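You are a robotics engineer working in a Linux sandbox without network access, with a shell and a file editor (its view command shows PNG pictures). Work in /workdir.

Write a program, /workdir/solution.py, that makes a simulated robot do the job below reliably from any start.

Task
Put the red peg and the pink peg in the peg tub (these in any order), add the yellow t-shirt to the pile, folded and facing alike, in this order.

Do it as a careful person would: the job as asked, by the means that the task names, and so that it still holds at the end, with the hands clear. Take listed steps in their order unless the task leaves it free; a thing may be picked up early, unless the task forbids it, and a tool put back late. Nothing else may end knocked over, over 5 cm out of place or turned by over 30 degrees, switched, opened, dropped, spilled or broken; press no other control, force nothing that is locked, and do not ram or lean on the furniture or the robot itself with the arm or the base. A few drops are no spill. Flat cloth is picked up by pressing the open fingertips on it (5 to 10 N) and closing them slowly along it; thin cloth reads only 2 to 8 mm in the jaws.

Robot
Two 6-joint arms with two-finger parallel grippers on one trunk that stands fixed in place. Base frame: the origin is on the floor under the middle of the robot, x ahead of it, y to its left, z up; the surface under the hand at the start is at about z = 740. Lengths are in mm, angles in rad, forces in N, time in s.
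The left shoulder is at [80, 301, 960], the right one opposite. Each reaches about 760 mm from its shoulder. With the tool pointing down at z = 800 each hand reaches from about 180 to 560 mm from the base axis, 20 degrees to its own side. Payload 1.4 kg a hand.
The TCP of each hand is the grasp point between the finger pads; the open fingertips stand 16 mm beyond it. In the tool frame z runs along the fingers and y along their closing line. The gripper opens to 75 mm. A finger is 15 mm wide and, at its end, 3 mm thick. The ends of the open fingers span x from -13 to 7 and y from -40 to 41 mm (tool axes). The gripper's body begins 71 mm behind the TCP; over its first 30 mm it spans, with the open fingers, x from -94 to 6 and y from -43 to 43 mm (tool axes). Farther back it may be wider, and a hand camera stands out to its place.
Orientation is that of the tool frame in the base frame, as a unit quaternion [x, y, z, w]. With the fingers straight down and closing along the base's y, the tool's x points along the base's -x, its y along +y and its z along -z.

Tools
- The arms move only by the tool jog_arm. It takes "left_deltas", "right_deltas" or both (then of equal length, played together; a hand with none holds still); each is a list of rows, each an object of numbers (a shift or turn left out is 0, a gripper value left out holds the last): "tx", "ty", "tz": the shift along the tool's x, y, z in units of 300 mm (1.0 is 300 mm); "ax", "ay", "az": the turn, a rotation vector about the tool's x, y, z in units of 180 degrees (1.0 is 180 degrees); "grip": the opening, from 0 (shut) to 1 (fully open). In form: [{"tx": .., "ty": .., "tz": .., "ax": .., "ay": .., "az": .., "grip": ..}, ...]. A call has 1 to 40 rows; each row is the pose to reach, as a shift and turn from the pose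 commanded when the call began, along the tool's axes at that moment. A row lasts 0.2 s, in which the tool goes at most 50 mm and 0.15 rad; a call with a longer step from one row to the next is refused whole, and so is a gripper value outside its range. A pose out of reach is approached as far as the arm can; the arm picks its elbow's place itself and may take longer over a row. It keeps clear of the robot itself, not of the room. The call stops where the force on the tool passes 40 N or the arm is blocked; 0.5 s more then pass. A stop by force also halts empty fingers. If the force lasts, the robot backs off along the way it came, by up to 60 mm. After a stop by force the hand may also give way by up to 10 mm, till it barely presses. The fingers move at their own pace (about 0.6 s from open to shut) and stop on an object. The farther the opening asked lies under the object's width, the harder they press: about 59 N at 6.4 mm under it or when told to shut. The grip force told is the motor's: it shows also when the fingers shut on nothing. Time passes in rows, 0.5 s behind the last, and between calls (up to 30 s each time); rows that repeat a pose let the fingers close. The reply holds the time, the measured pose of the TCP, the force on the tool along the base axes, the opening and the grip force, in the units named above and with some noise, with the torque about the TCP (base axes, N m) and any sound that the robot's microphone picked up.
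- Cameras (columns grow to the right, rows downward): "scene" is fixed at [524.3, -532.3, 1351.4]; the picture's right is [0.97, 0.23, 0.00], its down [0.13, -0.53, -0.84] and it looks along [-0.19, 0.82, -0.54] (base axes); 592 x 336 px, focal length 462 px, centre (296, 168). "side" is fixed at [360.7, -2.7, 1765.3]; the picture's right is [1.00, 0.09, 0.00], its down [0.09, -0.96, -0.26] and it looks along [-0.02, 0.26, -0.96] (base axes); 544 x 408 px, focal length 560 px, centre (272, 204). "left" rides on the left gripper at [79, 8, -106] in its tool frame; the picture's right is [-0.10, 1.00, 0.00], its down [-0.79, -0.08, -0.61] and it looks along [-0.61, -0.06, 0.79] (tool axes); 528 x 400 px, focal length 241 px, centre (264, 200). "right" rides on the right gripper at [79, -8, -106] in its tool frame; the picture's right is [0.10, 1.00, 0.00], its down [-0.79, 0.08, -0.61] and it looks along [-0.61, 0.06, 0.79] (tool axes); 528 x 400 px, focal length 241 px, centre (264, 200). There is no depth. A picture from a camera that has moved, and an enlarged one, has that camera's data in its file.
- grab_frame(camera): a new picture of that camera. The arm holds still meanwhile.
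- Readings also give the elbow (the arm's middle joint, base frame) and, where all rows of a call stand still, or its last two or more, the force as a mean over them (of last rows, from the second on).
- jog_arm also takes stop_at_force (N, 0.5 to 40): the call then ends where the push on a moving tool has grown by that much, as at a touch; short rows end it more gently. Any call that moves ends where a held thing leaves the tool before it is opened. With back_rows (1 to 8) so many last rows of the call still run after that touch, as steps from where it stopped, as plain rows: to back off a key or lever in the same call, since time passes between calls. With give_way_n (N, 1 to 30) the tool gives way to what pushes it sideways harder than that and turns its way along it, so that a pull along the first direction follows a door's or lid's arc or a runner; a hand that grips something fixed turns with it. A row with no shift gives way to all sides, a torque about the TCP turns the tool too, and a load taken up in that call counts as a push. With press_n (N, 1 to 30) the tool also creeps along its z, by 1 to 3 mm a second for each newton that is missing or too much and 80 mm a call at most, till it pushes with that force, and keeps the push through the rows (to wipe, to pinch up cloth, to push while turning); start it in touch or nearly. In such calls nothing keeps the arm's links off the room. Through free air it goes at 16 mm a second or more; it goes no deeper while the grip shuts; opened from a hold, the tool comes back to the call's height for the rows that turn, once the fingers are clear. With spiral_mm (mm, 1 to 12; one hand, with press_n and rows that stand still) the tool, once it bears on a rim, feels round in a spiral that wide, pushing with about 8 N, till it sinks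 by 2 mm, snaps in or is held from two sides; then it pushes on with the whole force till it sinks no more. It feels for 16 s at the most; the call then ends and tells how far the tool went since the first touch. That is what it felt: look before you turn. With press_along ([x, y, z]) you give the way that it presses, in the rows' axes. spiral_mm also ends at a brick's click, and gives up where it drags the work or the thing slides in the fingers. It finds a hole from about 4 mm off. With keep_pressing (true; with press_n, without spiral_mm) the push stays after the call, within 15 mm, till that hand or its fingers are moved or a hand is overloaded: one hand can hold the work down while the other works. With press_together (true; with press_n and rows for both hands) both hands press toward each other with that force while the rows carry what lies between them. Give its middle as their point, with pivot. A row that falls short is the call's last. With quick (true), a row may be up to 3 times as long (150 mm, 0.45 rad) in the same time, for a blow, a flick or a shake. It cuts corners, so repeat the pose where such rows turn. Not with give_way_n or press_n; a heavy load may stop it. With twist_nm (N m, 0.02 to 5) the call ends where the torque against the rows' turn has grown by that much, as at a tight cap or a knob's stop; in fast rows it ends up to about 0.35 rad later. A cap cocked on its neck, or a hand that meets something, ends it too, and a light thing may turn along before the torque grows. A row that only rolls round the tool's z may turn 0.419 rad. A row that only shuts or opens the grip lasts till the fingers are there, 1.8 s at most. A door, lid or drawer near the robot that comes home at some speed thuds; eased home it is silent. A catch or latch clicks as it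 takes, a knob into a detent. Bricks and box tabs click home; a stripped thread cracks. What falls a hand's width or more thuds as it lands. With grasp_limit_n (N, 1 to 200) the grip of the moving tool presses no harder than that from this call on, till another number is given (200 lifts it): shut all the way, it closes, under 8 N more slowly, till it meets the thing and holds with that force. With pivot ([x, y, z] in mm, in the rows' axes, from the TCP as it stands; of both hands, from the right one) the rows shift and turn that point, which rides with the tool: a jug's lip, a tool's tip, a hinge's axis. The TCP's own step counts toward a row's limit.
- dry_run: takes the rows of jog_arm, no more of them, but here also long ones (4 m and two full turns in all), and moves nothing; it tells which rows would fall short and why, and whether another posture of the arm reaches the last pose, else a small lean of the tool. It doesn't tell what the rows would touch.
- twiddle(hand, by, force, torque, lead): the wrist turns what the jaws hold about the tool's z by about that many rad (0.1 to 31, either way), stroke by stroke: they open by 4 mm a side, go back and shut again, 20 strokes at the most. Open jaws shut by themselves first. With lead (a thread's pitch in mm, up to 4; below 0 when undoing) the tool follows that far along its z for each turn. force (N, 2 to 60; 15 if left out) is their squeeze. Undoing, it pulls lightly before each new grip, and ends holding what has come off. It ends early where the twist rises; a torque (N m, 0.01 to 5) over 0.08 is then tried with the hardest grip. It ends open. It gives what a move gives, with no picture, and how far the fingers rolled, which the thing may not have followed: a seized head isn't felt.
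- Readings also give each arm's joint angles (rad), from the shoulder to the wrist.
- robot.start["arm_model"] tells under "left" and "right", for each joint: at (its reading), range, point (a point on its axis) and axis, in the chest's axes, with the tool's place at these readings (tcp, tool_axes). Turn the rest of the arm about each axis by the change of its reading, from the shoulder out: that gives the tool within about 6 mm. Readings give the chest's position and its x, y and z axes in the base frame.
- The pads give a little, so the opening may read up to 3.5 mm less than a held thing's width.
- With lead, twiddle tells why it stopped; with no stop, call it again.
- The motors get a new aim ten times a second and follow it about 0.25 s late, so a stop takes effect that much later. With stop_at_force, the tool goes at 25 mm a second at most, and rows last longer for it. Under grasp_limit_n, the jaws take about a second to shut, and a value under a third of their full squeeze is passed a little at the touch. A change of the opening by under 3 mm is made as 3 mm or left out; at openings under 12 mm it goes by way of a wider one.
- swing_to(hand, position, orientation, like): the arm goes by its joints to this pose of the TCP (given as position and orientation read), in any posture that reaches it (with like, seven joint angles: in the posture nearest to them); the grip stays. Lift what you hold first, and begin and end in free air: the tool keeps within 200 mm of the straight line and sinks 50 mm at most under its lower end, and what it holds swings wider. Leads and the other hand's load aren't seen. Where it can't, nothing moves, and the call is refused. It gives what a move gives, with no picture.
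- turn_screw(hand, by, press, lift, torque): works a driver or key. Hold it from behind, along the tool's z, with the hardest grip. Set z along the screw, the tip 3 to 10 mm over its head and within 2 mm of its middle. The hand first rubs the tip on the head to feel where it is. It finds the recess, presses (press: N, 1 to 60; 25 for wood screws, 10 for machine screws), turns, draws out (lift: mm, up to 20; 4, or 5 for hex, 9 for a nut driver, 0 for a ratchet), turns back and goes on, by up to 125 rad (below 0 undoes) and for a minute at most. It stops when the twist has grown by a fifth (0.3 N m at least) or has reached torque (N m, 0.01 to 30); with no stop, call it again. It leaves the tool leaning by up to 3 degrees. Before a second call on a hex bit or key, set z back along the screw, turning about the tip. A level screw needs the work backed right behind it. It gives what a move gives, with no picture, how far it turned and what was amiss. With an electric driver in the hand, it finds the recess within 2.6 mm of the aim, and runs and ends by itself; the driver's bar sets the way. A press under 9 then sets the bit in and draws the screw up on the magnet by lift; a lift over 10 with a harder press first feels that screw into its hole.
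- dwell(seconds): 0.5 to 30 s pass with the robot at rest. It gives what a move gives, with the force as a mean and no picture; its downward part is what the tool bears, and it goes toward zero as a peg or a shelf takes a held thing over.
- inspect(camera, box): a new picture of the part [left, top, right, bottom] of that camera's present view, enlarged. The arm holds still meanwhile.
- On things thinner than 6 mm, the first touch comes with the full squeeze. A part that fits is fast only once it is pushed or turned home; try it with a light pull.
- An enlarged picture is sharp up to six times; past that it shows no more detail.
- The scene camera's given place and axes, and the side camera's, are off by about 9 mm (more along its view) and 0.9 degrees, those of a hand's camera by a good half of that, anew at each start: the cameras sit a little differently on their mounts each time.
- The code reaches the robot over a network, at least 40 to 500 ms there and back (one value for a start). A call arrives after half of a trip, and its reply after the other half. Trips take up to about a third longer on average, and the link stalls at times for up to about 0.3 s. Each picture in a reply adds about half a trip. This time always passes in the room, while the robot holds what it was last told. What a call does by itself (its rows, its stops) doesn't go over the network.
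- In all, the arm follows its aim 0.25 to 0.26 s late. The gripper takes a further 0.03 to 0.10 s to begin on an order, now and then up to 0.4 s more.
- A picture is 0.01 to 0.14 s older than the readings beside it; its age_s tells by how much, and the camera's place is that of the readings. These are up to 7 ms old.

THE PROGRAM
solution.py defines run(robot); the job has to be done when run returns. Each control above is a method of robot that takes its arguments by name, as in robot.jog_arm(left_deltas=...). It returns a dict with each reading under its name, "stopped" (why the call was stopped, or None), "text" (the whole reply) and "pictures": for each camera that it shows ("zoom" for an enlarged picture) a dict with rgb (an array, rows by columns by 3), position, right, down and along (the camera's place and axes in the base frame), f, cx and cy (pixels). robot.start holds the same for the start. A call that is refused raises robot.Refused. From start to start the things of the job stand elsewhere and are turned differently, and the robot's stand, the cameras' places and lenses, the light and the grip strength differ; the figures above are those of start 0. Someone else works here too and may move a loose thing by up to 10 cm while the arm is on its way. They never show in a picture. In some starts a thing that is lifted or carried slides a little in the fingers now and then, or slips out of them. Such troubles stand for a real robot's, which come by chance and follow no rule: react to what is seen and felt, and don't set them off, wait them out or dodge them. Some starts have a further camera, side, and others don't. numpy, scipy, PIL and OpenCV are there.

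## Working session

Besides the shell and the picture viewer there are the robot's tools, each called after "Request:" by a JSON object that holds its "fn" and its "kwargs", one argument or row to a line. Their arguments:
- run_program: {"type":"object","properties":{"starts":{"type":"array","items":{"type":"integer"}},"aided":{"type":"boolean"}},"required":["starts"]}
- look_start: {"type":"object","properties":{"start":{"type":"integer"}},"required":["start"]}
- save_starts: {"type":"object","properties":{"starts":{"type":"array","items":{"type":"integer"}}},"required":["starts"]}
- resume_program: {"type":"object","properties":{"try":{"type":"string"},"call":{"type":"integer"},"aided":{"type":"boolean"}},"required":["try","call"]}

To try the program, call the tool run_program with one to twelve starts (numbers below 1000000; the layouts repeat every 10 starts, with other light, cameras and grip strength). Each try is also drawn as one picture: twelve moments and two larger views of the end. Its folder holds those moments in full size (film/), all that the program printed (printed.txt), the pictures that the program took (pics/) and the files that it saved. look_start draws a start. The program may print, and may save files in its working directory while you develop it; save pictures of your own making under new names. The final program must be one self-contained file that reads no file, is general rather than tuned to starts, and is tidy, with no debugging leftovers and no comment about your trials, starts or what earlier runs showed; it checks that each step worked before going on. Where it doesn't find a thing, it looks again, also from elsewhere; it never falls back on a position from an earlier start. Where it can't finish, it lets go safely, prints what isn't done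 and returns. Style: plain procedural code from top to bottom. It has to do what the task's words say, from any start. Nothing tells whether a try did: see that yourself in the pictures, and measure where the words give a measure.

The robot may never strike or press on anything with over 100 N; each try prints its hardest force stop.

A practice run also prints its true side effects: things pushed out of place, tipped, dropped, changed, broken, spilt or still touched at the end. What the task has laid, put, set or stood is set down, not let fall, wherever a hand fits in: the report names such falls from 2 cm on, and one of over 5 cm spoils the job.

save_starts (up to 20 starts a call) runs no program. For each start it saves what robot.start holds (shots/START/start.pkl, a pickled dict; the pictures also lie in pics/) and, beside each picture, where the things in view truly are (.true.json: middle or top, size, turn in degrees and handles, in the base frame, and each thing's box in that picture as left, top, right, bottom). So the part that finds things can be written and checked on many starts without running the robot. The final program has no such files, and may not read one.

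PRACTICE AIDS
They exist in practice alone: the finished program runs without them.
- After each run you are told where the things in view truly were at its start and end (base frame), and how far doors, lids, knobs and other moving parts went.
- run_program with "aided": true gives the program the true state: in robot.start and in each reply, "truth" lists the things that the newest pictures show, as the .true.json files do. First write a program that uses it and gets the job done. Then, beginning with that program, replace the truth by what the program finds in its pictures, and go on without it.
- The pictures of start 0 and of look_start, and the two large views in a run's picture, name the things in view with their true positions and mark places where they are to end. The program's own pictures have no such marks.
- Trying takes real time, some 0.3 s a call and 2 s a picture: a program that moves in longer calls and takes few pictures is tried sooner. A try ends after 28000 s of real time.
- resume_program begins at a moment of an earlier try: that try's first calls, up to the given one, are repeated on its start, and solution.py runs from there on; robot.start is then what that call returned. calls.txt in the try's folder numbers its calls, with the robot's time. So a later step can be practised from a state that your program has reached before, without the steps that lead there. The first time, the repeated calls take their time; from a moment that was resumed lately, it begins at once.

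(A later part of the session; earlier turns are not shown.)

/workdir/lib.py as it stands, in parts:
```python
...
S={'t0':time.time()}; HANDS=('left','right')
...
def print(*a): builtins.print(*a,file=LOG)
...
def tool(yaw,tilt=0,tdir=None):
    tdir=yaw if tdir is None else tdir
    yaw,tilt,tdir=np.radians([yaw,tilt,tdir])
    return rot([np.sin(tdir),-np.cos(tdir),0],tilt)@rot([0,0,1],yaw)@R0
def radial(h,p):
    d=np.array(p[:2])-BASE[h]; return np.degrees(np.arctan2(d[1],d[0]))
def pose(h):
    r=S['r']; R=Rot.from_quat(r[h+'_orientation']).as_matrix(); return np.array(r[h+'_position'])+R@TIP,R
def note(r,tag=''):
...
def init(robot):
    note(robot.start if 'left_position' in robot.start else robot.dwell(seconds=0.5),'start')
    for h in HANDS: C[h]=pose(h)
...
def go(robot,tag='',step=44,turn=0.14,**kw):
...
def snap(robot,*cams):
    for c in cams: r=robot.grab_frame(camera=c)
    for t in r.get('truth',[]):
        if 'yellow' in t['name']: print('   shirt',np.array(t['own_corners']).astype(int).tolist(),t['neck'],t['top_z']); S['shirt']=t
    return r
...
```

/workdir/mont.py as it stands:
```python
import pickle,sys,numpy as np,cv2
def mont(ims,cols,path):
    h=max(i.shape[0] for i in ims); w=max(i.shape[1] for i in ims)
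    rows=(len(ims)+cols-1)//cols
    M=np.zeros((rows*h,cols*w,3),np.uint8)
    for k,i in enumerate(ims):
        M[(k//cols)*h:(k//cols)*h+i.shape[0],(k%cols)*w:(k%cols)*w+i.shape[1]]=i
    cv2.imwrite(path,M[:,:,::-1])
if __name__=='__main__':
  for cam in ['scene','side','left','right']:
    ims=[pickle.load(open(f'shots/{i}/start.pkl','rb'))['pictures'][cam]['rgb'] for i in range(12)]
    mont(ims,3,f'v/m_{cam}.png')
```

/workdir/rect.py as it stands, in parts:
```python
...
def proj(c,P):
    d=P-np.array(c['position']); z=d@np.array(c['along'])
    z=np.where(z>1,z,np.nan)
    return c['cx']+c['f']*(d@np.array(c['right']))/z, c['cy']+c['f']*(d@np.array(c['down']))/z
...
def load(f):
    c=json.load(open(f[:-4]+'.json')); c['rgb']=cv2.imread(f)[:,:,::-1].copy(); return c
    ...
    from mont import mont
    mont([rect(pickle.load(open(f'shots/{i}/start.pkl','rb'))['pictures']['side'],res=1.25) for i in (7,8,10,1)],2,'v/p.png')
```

View /workdir/v/scene.png

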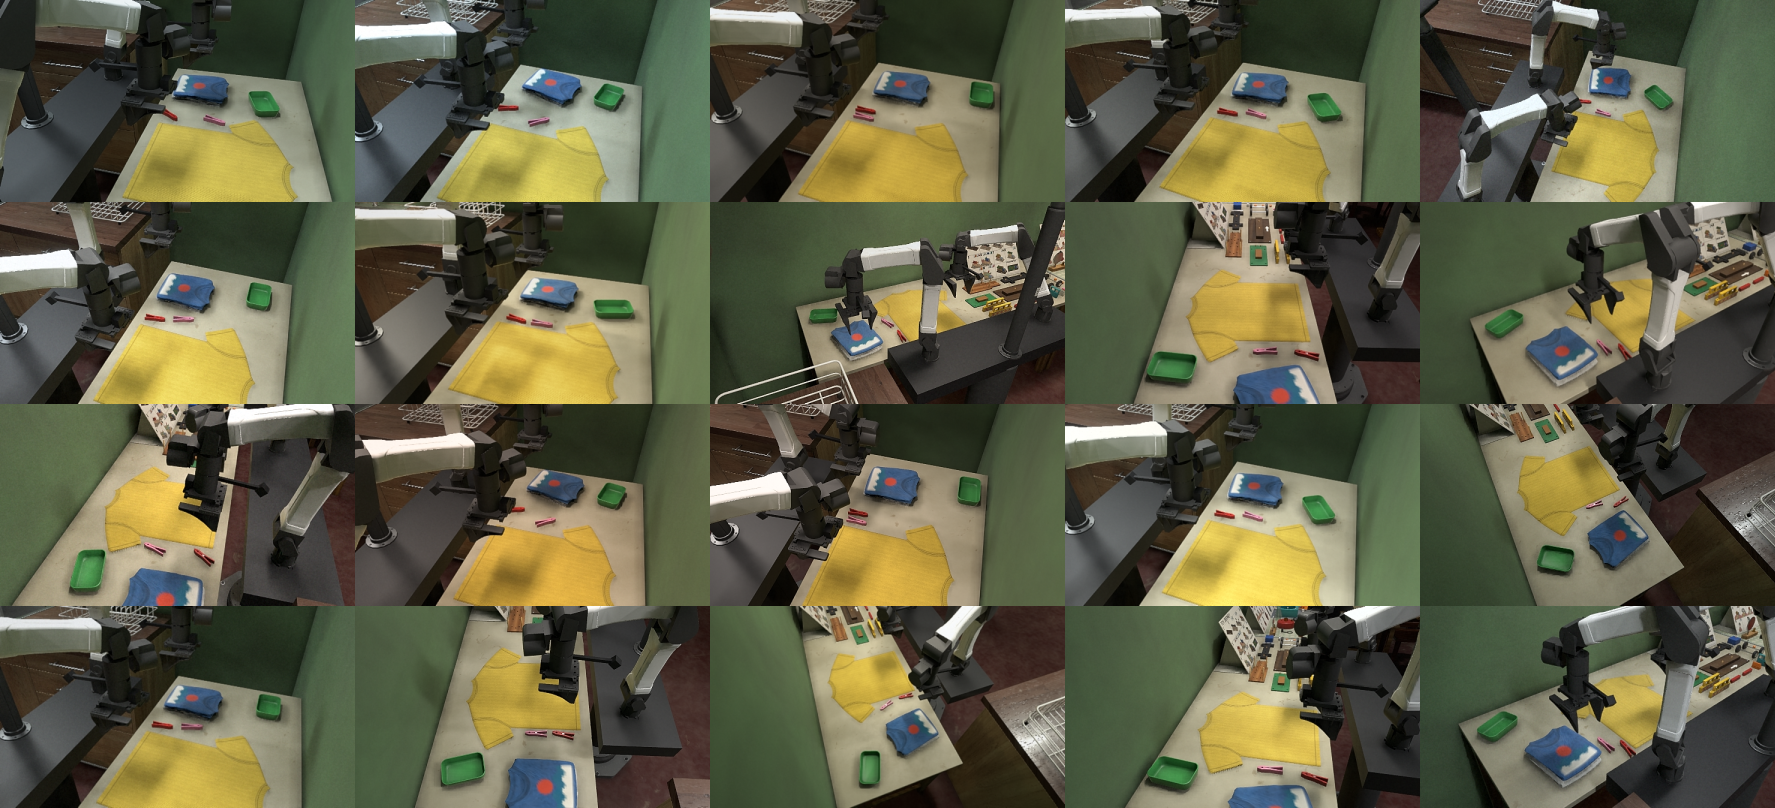

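View /workdir/v/left.png

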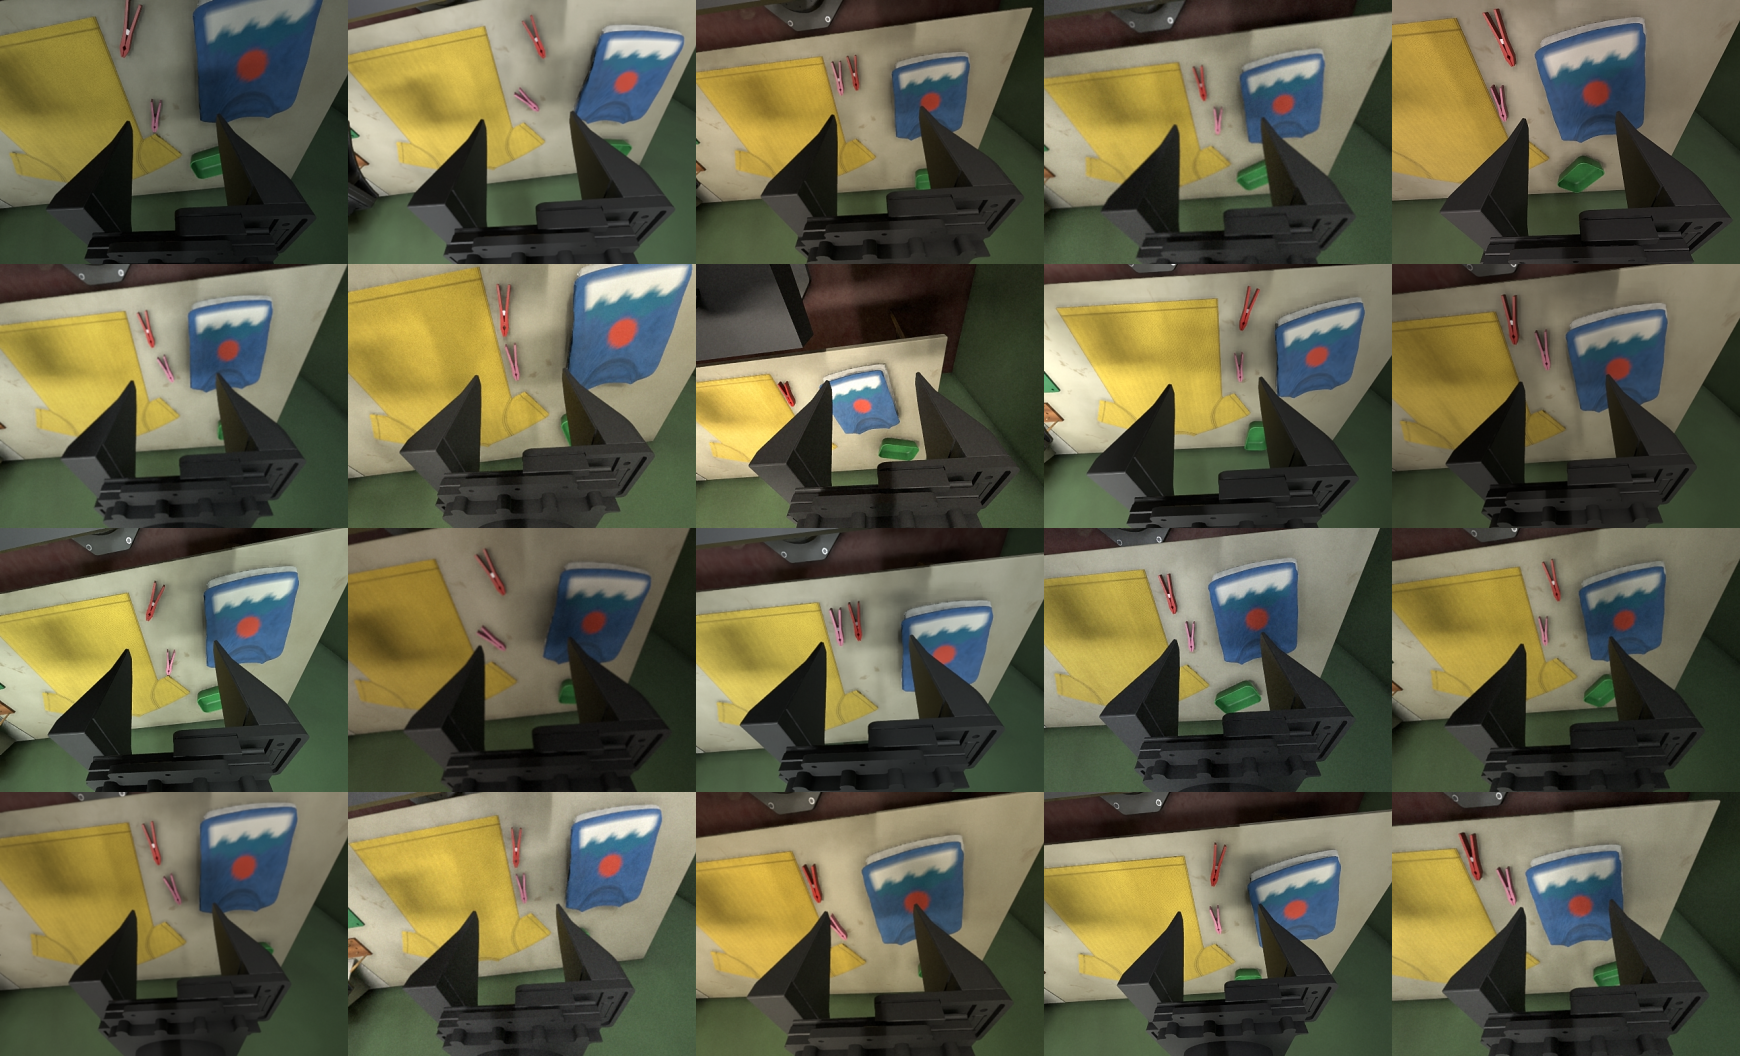

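```bash
cd /workdir && cat > see.py <<'E'
import numpy as np, cv2
from scipy.spatial.transform import Rotation as Rot
TABLE=740.
def rays(pic):
    h,w=pic['rgb'].shape[:2]
    u,v=np.meshgrid(np.arange(w)+.5,np.arange(h)+.5)
    return (np.multiply.outer((u-pic['cx'])/pic['f'],pic['right'])+np.multiply.outer((v-pic['cy'])/pic['f'],pic['down'])+np.array(pic['along']))
def ground(pic,z=TABLE):
    d=rays(pic); t=(z-pic['position'][2])/np.minimum(d[...,2],-1e-3)
    return np.array(pic['position'][:2])+d[...,:2]*t[...,None]
def white(pic):
    g=ground(pic); im=cv2.blur(pic['rgb'].astype('f4'),(3,3))+1
    on=(g[...,0]>260)&(g[...,0]<740)&(g[...,1]>-250)&(g[...,1]<620)
    px=im[on]; px=px[(px.min(1)>.55*px.max(1))&(px.max(1)<250)]
    px=px[px.sum(1)>=np.percentile(px.sum(1),50)]
    w=np.median(px/px[:,1:2],axis=0)
    return w
def chroma(pic,w):
    im=cv2.GaussianBlur(pic['rgb'].astype('f4'),(0,0),.7)/w+4
    return np.log(im[...,0]/im[...,1]),np.log(im[...,2]/im[...,1]),im.max(2)
E
cat > t2.py <<'E'
import pickle,json,numpy as np,cv2
from see import *
from rect import proj
from mont import mont
ims=[]
for cam in ('left','right','scene','side'):
    H=np.zeros((400,400))
    for i in range(20):
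        s=pickle.load(open(f'shots/{i}/start.pkl','rb')); p=s['pictures'][cam]
        w=white(p); a,b,v=chroma(p,w); g=ground(p)
        on=(g[...,0]>230)&(g[...,0]<760)&(g[...,1]>-200)&(g[...,1]<660)&(v>50)
        H+=np.histogram2d(b[on],a[on],400,[[-2,2],[-2,2]])[0]
        if cam=='left': print(i,w.round(2),end='; ')
    im=cv2.applyColorMap((np.log1p(H)/np.log1p(H.max())*255).astype('u1'),cv2.COLORMAP_JET)[:,:,::-1].copy()
    im=cv2.resize(im,None,fx=2,fy=2,interpolation=0)
    for t in range(0,800,100):
        cv2.line(im,(t,0),(t,800),(255,255,255)); cv2.line(im,(0,t),(800,t),(255,255,255))
        cv2.putText(im,'a%.1f'%(t/200-2),(t,12),0,.45,(255,255,255)); cv2.putText(im,'b%.1f'%(t/200-2),(0,t+24),0,.45,(255,255,255))
    ims.append(im)
mont([ims[0],ims[2]],2,'v/p.png')
E
python3 t2.py
```

```text
0 [0.99 1.   0.88]; 1 [1.02 1.   0.88]; 2 [1.07 1.   0.81]; 3 [1.03 1.   0.85]; 4 [1.09 1.   0.86]; 5 [1.01 1.   0.87]; 6 [1.04 1.   0.82]; 7 [1.07 1.   0.82]; 8 [1.03 1.   0.85]; 9 [1.06 1.   0.82]; 10 [0.98 1.   0.84]; 11 [1.08 1.   0.82]; 12 [1.   1.   0.87]; 13 [1.  1.  0.9]; 14 [1.03 1.   0.83]; 15 [1.05 1.   0.85]; 16 [1.03 1.   0.86]; 17 [1.08 1.   0.79]; 18 [1.03 1.   0.85]; 19 [1.03 1.   0.85]; 
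```

View /workdir/v/p.png

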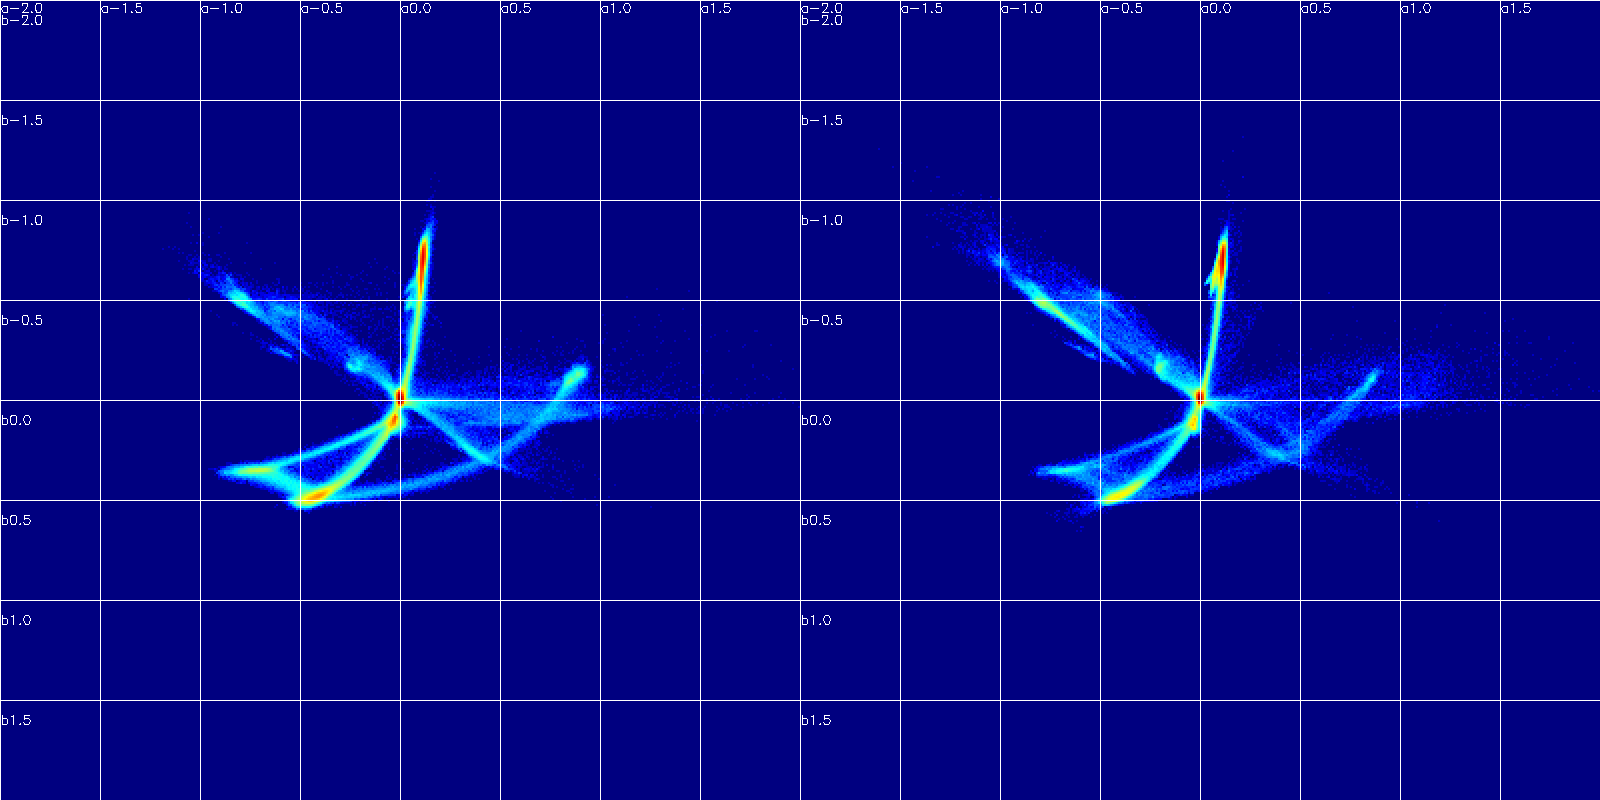

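```bash
cd /workdir && cat >> see.py <<'E'
OTHER,BARE,YELLOW,GREEN,RED,PINK,BLUE,DARK=range(8)
def label(pic,w):
    a,b,v=chroma(pic,w); r=np.hypot(a,b); hue=np.degrees(np.arctan2(b,a))
    L=np.zeros(a.shape,'u1')
    L[r<.36]=BARE
    L[(r>.2)&(hue>-160)&(hue<-115)]=OTHER
    L[(r>.36)&(hue>-100)&(hue<-65)]=YELLOW
    L[(r>.5)&(hue>-165)&(hue<-125)]=GREEN
    L[(r>.36)&(hue>-25)&(hue<14)]=RED
    L[(r>.25)&(hue>20)&(hue<50)]=PINK
    L[(r>.36)&(hue>115)&(hue<170)]=BLUE
    lit=np.percentile(v,80)
    L[(v<.38*lit)&((L==BARE)|(L==YELLOW))]=DARK
    return L
PAL=np.array([(90,60,90),(200,200,200),(255,220,0),(0,160,0),(255,0,0),(255,130,220),(0,60,255),(0,0,0)],'u1')
HALF=[(0,166.5),(262,166.5),(250,205),(347,252),(410,140),(450,57),(439,35),(435,0)]
OUT=np.array([(u,-v) for u,v in HALF[:-1]]+HALF[::-1],float)
def edge_px(L,k=YELLOW):
    m=(L==k).astype('u1'); n,cc,st,_=cv2.connectedComponentsWithStats(m)
    m=np.isin(cc,[i for i in range(1,n) if st[i,4]>.1*st[1:,4].max()]).astype('u1')
    bad=cv2.dilate(((L!=BARE)&(L!=k)).astype('u1'),np.ones((7,7),'u1'))
    e=(m-cv2.erode(m,np.ones((3,3),'u1')))&(1-bad)&cv2.dilate((L==BARE).astype('u1'),np.ones((3,3),'u1'))
    e[:2]=e[-2:]=0; e[:,:2]=e[:,-2:]=0
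    return np.argwhere(e)[:,::-1]+.5
def back(pic,px,z=TABLE+2,rv=(0,0,0),dp=(0,0,0)):
    d=np.outer((px[:,0]-pic['cx'])/pic['f'],pic['right'])+np.outer((px[:,1]-pic['cy'])/pic['f'],pic['down'])+np.array(pic['along'])
    d=Rot.from_rotvec(rv).apply(d); p=np.array(pic['position'])+dp
    t=(z-p[2])/np.minimum(d[:,2],-1e-3)
    return p[:2]+d[:,:2]*t[:,None],t*np.linalg.norm(d,axis=1)
def off(P,poly):
    A=poly; D=np.roll(poly,-1,0)-A
    t=np.clip(((P[:,None]-A)*D).sum(2)/(D*D).sum(1),0,1); E=P[:,None]-A-t[...,None]*D
    d=np.linalg.norm(E,axis=2); k=d.argmin(1); i=np.arange(len(P))
    return d[i,k]*np.sign(E[i,k,0]*D[k,1]-E[i,k,1]*D[k,0])
E
cat > t3.py <<'E'
import pickle,json,numpy as np,cv2
from see import *
from rect import proj
from mont import mont
from scipy.optimize import least_squares
ims=[]
np.set_printoptions(precision=1,suppress=True,linewidth=200)
for cam in ('left','right'):
    for i in range(20):
        s=pickle.load(open(f'shots/{i}/start.pkl','rb')); p=s['pictures'][cam]
        t=[t for t in json.load(open(f'shots/{i}/pics/000_side.true.json'))['things'] if 'yellow' in t['name']][0]
        o=np.mean(t['own_corners'][:2],0)[:2]; poly=OUT+o
        L=label(p,white(p)); px=edge_px(L)
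        g,_=back(p,px); px=px[(g[:,1]>o[1]-290)]
        arm=np.array(p['position'])-s[cam+'_position']
        def res(x):
            dp=Rot.from_rotvec(x[:3]).apply(arm)-arm+x[3:]
            g,d=back(p,px,rv=x[:3],dp=dp); return np.r_[off(g,poly)/d*300,x[3:]*.3]
        x=np.zeros(6)
        for fs in (20,5,1.5): x=least_squares(res,x,loss='cauchy',f_scale=fs,x_scale=[.01]*3+[3]*3).x
        R=Rot.from_quat(s[cam+'_orientation']).as_matrix()
        print(cam,i,len(px),np.degrees(x[:3]),x[3:],'med',np.median(np.abs(res(x))).round(2),np.array(s[cam+'_position']))
        im=PAL[L].copy()
        q=dict(p); Rr=Rot.from_rotvec(x[:3])
        for k in('right','down','along'): q[k]=Rr.apply(p[k])
        q['position']=np.array(p['position'])+Rr.apply(arm)-arm+x[3:]
        for c,col in((p,(255,0,0)),(q,(0,0,255))):
            u,v=proj(c,np.c_[poly,np.full(len(poly),742)]); cv2.polylines(im,[np.nan_to_num(np.c_[u,v]).astype('i4')],True,col,2)
        if i<10: ims.append(cv2.resize(im,None,fx=.66,fy=.66,interpolation=cv2.INTER_AREA))
mont(ims,5,'v/p.png')
E
python3 t3.py
```

```text
left 0 855 [-0.3 -2.  -2.4] [ 0.5  2.6 -3.6] med 0.52 [340.3 323.5 950. ]
left 1 975 [ 0.6 -1.  -3. ] [-1.1 -1.2  1. ] med 0.43 [ 263.9  329.1 1020.9]
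left 2 833 [0.1 2.6 0.4] [ 3.1 -5.8  4.7] med 0.44 [ 270.1  330.8 1031.9]
left 3 873 [-0.5  2.  -0.3] [-6.3  1.2  1.6] med 0.44 [ 266.9  351.7 1006.7]
left 4 437 [ 0.7 -2.3  0.3] [ 2.2 -1.3 12.5] med 0.31 [330.1 432.8 950.9]
left 5 841 [-0.5  0.   1.1] [-1.9  1.9  7.7] med 0.44 [ 280.5  368.5 1022.7]
left 6 973 [ 1.1  0.3 -1.7] [5.1 1.9 6.5] med 0.45 [300.  358.8 950.3]
left 7 336 [-0.3  0.  -1.9] [-8.2 13.7 33. ] med 0.51 [ 157.2  542.2 1003.1]
left 8 979 [ 0.3 -1.6  3.1] [ 0.3  2.7 -1.6] med 0.39 [ 287.7  308.5 1016.9]
left 9 526 [ 3.  -0.6  2. ] [-2.4  3.6 34.3] med 0.36 [288.4 332.7 949.4]
left 10 839 [ 0.4 -1.7 -2.9] [-1.9  5.   0.1] med 0.48 [257.4 301.7 979.8]
left 11 571 [ 3.5  1.  -3.3] [ 7.4  2.1 39.5] med 0.41 [273.3 408.9 980.8]
left 12 755 [0.6 2.3 1.5] [3.4 4.9 2.4] med 0.48 [249.9 308.1 949.8]
left 13 543 [1.3 3.5 0. ] [10.8 -5.5 41.6] med 0.38 [301.6 418.7 998.6]
left 14 874 [-1.4 -1.8 -0.2] [2.1 2.2 4.4] med 0.45 [ 288.3  357.3 1011.5]
left 15 890 [-0.3  0.1  1. ] [-5.8  3.  13.3] med 0.44 [317.9 345.4 991.9]
left 16 1022 [ 1.3 -0.2 -1.8] [-4.1  9.1 10.1] med 0.41 [ 272.9  342.  1019.3]
left 17 518 [ 0.9  0.8 -1.5] [-1.8  4.3 31.6] med 0.44 [276.6 416.6 949.9]
left 18 857 [ 0.2 -1.8  1.8] [-8.4  0.6 12.6] med 0.44 [262.4 377.3 949.1]
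left 19 379 [ 2.1 -2.   2.1] [-3.5  1.9 15.7] med 0.33 [275.  406.6 949.2]
right 0 777 [-0.6  0.1 -2. ] [ 3.5 -9.7 -3.3] med 0.37 [272.4  -4.1 951.4]
right 1 915 [-0.8 -0.1  3. ] [-8.1 -3.4 -0.1] med 0.34 [269.5  41.9 951.5]
right 2 775 [-2.4  0.6  0.7] [  5.8  -9.7 -10. ] med 0.36 [270.1   9.9 952.9]
right 3 632 [-2.8 -0.5  6.1] [-9.6 -3.7 11.7] med 0.28 [265.9  52.6 952.9]
right 4 876 [ 2.9 -2.4 -5.2] [-10.1  14.    7. ] med 0.4 [268.2   2.3 951.6]
right 5 772 [ 0.9 -0.3 -0.4] [-9.  -1.9  4. ] med 0.38 [268.7  15.5 952.2]
right 6 1058 [-1.2 -0.5 -2.9] [-0.1 -3.3  6.1] med 0.36 [267.9  46.8 952.4]
right 7 923 [-2.5  1.5 -1.6] [-3.6 -3.9  4.8] med 0.42 [270.2  13.2 952.6]
right 8 858 [-0.9 -2.2  0.9] [ -3.6  -0.5 -11.4] med 0.4 [263.9  51.8 952.9]
right 9 755 [-0.3 -2.1  1.8] [-5.6  8.4  9.8] med 0.36 [271.4  27.3 951.7]
right 10 628 [-0.7  0.6 -1.7] [ -4.7 -11.3   8.7] med 0.33 [269.3   2.  952.6]
right 11 861 [-0.3  0.3  2.9] [-10.1  -4.4   5.3] med 0.34 [266.9  40.2 952.5]
right 12 771 [-1.4 -0.1  0.5] [ 2.9 -5.7 -5.7] med 0.36 [272.3  -4.1 952.1]
right 13 753 [-2.3 -0.6  5.4] [-3.2 -3.3 -5.4] med 0.38 [267.1  44.1 953. ]
right 14 802 [ 3.9 -2.4 -4.7] [ -0.2   8.1 -14.2] med 0.36 [267.1  15.2 973.7]
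right 15 730 [ 0.5  0.3 -0.2] [-8.3 -2.4  2.5] med 0.38 [267.6  46.7 952.5]
right 16 1084 [-1.3 -0.3 -3.5] [ 4.1 -8.3 -6.9] med 0.37 [268.7  37.2 953.3]
right 17 787 [-2.2  0.2 -0.9] [  5.2 -19.7   2.9] med 0.33 [270.9  18.7 952.7]
right 18 981 [-1.4 -1.7  0.7] [ 0.7 -1.8 -4.7] med 0.41 [268.8  10.9 952.5]
right 19 773 [ 0.1 -2.5  2.1] [-1.   6.7  2.3] med 0.36 [269.4  10.6 952.9]
```

View /workdir/v/p.png

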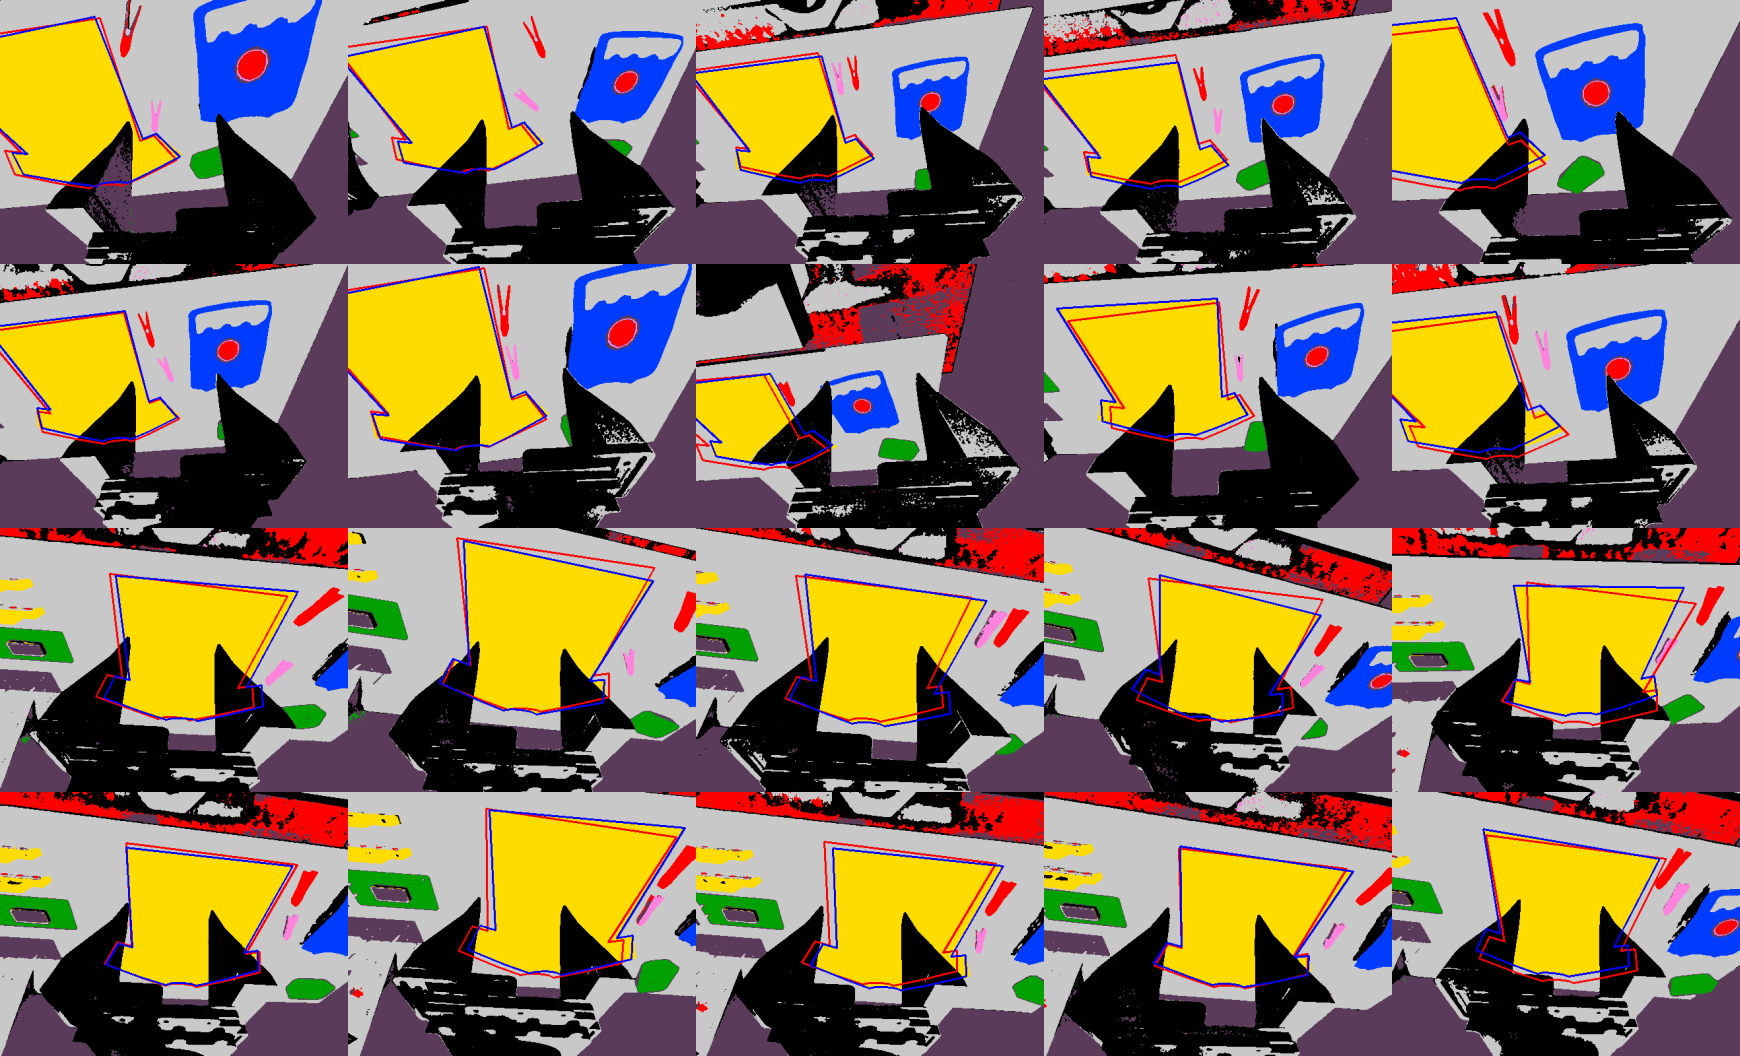

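```bash
cd /workdir && cat > e8.py <<'E'
def run(robot):
    init(robot); D=[]
    views=[(300,250,1000,-20,15,None),(420,200,1000,-90,17,None),(300,100,980,-20,20,None),(500,300,960,-100,20,None),(420,0,960,30,20,None),
           (560,280,800,15,25,15),(550,100,850,-15,35,None),(280,-100,800,-48,27,-48),(270,130,800,-88,30,-88),(350,200,900,60,10,None),(330,330,900,0,0,0),(400,450,950,-60,10,None),(300,250,1000,-20,15,None)]
    go(robot,'away',left=[((200,520,950),tool(20),75)],right=[((200,-320,950),tool(0),75)])
    for h,q in (('left',1),('right',-1)):
        for k,(x,y,z,yaw,tilt,td) in enumerate(views):
            p=np.array([x,y if q>0 else 130-y,z])
            R=tool(q*yaw,tilt,radial(h,p) if td is None else q*td)
            go(robot,f'v{k}',step=35,turn=.12,**{h:[(p,R,(75,0,40)[k%3])]})
            r=robot.grab_frame(camera=h)
            D.append((h,{k:v for k,v in S['r'].items() if k not in('pictures','truth','text')},r['pictures'][h]))
        go(robot,'away',step=35,turn=.12,left=[((200,520,950),tool(20),75)],right=[((200,-320,950),tool(0),75)])
    pickle.dump((robot.start,D),open('cal.pkl','wb'))
E
cat lib.py e8.py > solution.py
```

```text
(no output)
```

Request:
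{"fn": "run_program", "kwargs": {
  "starts": [0,3,4,7],
  "aided": true
}}

```text
start 0: the program ran to its end; ended at 87 s after 55 calls; force stops 0; side effects: none; picture: runs/010_start0/film.png
truly, at the start (base frame, mm): red peg middle [286.0, 262.0, 748.0], turned -32.0 degrees; peg tub middle [622.0, 402.0, 757.0], turned -75.0 degrees; pink peg middle [454.0, 266.0, 748.0], turned -16.0 degrees; yellow t-shirt middle [491.0, 50.0, 742.0], its own corners (two of the hem, then the upper outer ends) [[259.0, -117.0, 742.0], [260.0, 216.0, 742.0], [606.0, 302.0, 743.0], [606.0, -203.0, 743.0]], the middle of its top edge [694.0, 50.0, 742.0], 100% lying open; folded blue t-shirt middle [376.0, 452.0, 771.0], turned -88.0 degrees; folded white t-shirt middle [374.0, 456.0, 750.0], turned -91.0 degrees; side panel middle [285.0, -345.0, 768.0], turned -90.0 degrees; side panel middle [337.0, -345.0, 768.0], turned -90.0 degrees; green roof middle [425.0, -341.0, 750.0], turned -90.0 degrees
truly, at the end (base frame, mm): red peg middle [286.0, 262.0, 748.0], turned -32.0 degrees; peg tub middle [622.0, 402.0, 757.0], turned -75.0 degrees; pink peg middle [454.0, 266.0, 748.0], turned -16.0 degrees; yellow t-shirt middle [491.0, 50.0, 742.0], its own corners (two of the hem, then the upper outer ends) [[259.0, -117.0, 742.0], [260.0, 216.0, 742.0], [606.0, 302.0, 743.0], [606.0, -203.0, 743.0]], the middle of its top edge [694.0, 50.0, 742.0], 100% lying open; side panel middle [285.0, -345.0, 768.0], turned -90.0 degrees; side panel middle [337.0, -345.0, 768.0], turned -90.0 degrees; folded blue t-shirt middle [376.0, 452.0, 771.0], turned -88.0 degrees; folded white t-shirt middle [374.0, 456.0, 750.0], turned -91.0 degrees; long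 bench middle [295.0, -500.0, 749.0], turned -90.0 degrees; green roof middle [425.0, -341.0, 750.0], turned -90.0 degrees; long bench middle [295.0, -615.0, 749.0], turned -90.0 degrees; floor board middle [548.0, -445.0, 779.0], turned -90.0 degrees

start 3: the program ran to its end; ended at 80 s after 55 calls; force stops 0; side effects: none; picture: runs/010_start3/film.png
truly, at the start (base frame, mm): red peg middle [311.0, 307.0, 748.0], turned 2.0 degrees; peg tub middle [645.0, 447.0, 757.0], turned 120.0 degrees; pink peg middle [416.0, 334.0, 748.0], turned -7.0 degrees; yellow t-shirt middle [491.0, 100.0, 742.0], its own corners (two of the hem, then the upper outer ends) [[259.0, -67.0, 742.0], [260.0, 266.0, 742.0], [606.0, 352.0, 743.0], [606.0, -153.0, 743.0]], the middle of its top edge [694.0, 100.0, 742.0], 100% lying open; folded blue t-shirt middle [384.0, 492.0, 771.0], turned -82.0 degrees; folded white t-shirt middle [384.0, 500.0, 750.0], turned -84.0 degrees; side panel middle [285.0, -295.0, 768.0], turned -90.0 degrees; side panel middle [337.0, -295.0, 768.0], turned -90.0 degrees; green roof middle [425.0, -291.0, 750.0], turned -90.0 degrees
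truly, at the end (base frame, mm): red peg middle [311.0, 307.0, 748.0], turned 2.0 degrees; peg tub middle [645.0, 447.0, 757.0], turned 120.0 degrees; pink peg middle [416.0, 334.0, 748.0], turned -7.0 degrees; yellow t-shirt middle [491.0, 100.0, 742.0], its own corners (two of the hem, then the upper outer ends) [[259.0, -67.0, 742.0], [260.0, 266.0, 742.0], [606.0, 352.0, 743.0], [606.0, -153.0, 743.0]], the middle of its top edge [694.0, 100.0, 742.0], 100% lying open; side panel middle [285.0, -295.0, 768.0], turned -90.0 degrees; folded blue t-shirt middle [384.0, 492.0, 771.0], turned -82.0 degrees; side panel middle [337.0, -295.0, 768.0], turned -90.0 degrees; folded white t-shirt middle [384.0, 500.0, 750.0], turned -84.0 degrees; long bench middle [295.0, -450.0, 749.0], turned -90.0 degrees; green roof middle [425.0, -291.0, 750.0], turned -90.0 degrees; long bench middle [295.0, -565.0, 749.0], turned -90.0 degrees; driver seat middle [295.0, -660.0, 757.0], turned -90.0 degrees; floor board middle [548.0, -395.0, 779.0], turned -90.0 degrees

start 4: the program ran to its end; ended at 106 s after 55 calls; force stops 0; side effects: none; picture: runs/010_start4/film.png
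truly, at the start (base frame, mm): red peg middle [295.0, 330.0, 748.0], turned 8.0 degrees; peg tub middle [663.0, 443.0, 757.0], turned 142.0 degrees; pink peg middle [411.0, 286.0, 748.0], turned -7.0 degrees; yellow t-shirt middle [491.0, 100.0, 742.0], its own corners (two of the hem, then the upper outer ends) [[259.0, -67.0, 742.0], [260.0, 266.0, 742.0], [606.0, 352.0, 743.0], [606.0, -153.0, 743.0]], the middle of its top edge [694.0, 100.0, 742.0], 100% lying open; folded blue t-shirt middle [403.0, 480.0, 771.0], turned -81.0 degrees; folded white t-shirt middle [403.0, 489.0, 750.0], turned -84.0 degrees; side panel middle [285.0, -295.0, 768.0], turned -90.0 degrees; side panel middle [337.0, -295.0, 768.0], turned -90.0 degrees; green roof middle [425.0, -291.0, 750.0], turned -90.0 degrees
truly, at the end (base frame, mm): red peg middle [295.0, 330.0, 748.0], turned 8.0 degrees; peg tub middle [663.0, 443.0, 757.0], turned 142.0 degrees; pink peg middle [411.0, 286.0, 748.0], turned -7.0 degrees; yellow t-shirt middle [491.0, 100.0, 742.0], its own corners (two of the hem, then the upper outer ends) [[259.0, -67.0, 742.0], [260.0, 266.0, 742.0], [606.0, 352.0, 743.0], [606.0, -153.0, 743.0]], the middle of its top edge [694.0, 100.0, 742.0], 100% lying open; side panel middle [285.0, -295.0, 768.0], turned -90.0 degrees; side panel middle [337.0, -295.0, 768.0], turned -90.0 degrees; long bench middle [295.0, -450.0, 749.0], turned -90.0 degrees; folded blue t-shirt middle [403.0, 480.0, 771.0], turned -81.0 degrees; folded white t-shirt middle [403.0, 489.0, 750.0], turned -84.0 degrees; green roof middle [425.0, -291.0, 750.0], turned -90.0 degrees; long bench middle [295.0, -565.0, 749.0], turned -90.0 degrees; floor board middle [548.0, -395.0, 779.0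], turned -90.0 degrees; driver seat middle [295.0, -660.0, 757.0], turned -90.0 degrees

start 7: the program ran to its end; ended at 101 s after 55 calls; force stops 0; side effects: none; picture: runs/010_start7/film.png
truly, at the start (base frame, mm): red peg middle [326.0, 288.0, 748.0], turned -3.0 degrees; peg tub middle [620.0, 589.0, 757.0], turned 71.0 degrees; pink peg middle [446.0, 307.0, 748.0], turned 21.0 degrees; yellow t-shirt middle [491.0, 100.0, 742.0], its own corners (two of the hem, then the upper outer ends) [[259.0, -67.0, 742.0], [260.0, 266.0, 742.0], [606.0, 352.0, 743.0], [606.0, -153.0, 743.0]], the middle of its top edge [694.0, 100.0, 742.0], 100% lying open; folded blue t-shirt middle [386.0, 492.0, 771.0], turned -81.0 degrees; folded white t-shirt middle [385.0, 501.0, 750.0], turned -83.0 degrees; side panel middle [285.0, -295.0, 768.0], turned -90.0 degrees; side panel middle [337.0, -295.0, 768.0], turned -90.0 degrees; green roof middle [425.0, -291.0, 750.0], turned -90.0 degrees
truly, at the end (base frame, mm): red peg middle [326.0, 288.0, 748.0], turned -3.0 degrees; peg tub middle [620.0, 589.0, 757.0], turned 71.0 degrees; pink peg middle [446.0, 307.0, 748.0], turned 21.0 degrees; yellow t-shirt middle [491.0, 100.0, 742.0], its own corners (two of the hem, then the upper outer ends) [[259.0, -67.0, 742.0], [260.0, 266.0, 742.0], [606.0, 352.0, 743.0], [606.0, -153.0, 743.0]], the middle of its top edge [694.0, 100.0, 742.0], 100% lying open; side panel middle [285.0, -295.0, 768.0], turned -90.0 degrees; folded blue t-shirt middle [386.0, 492.0, 771.0], turned -81.0 degrees; folded white t-shirt middle [385.0, 501.0, 750.0], turned -83.0 degrees; side panel middle [337.0, -295.0, 768.0], turned -90.0 degrees; long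 bench middle [295.0, -450.0, 749.0], turned -90.0 degrees; green roof middle [425.0, -291.0, 750.0], turned -90.0 degrees; long bench middle [295.0, -565.0, 749.0], turned -90.0 degrees; driver seat middle [295.0, -660.0, 757.0], turned -90.0 degrees; floor board middle [548.0, -395.0, 779.0], turned -90.0 degrees
```

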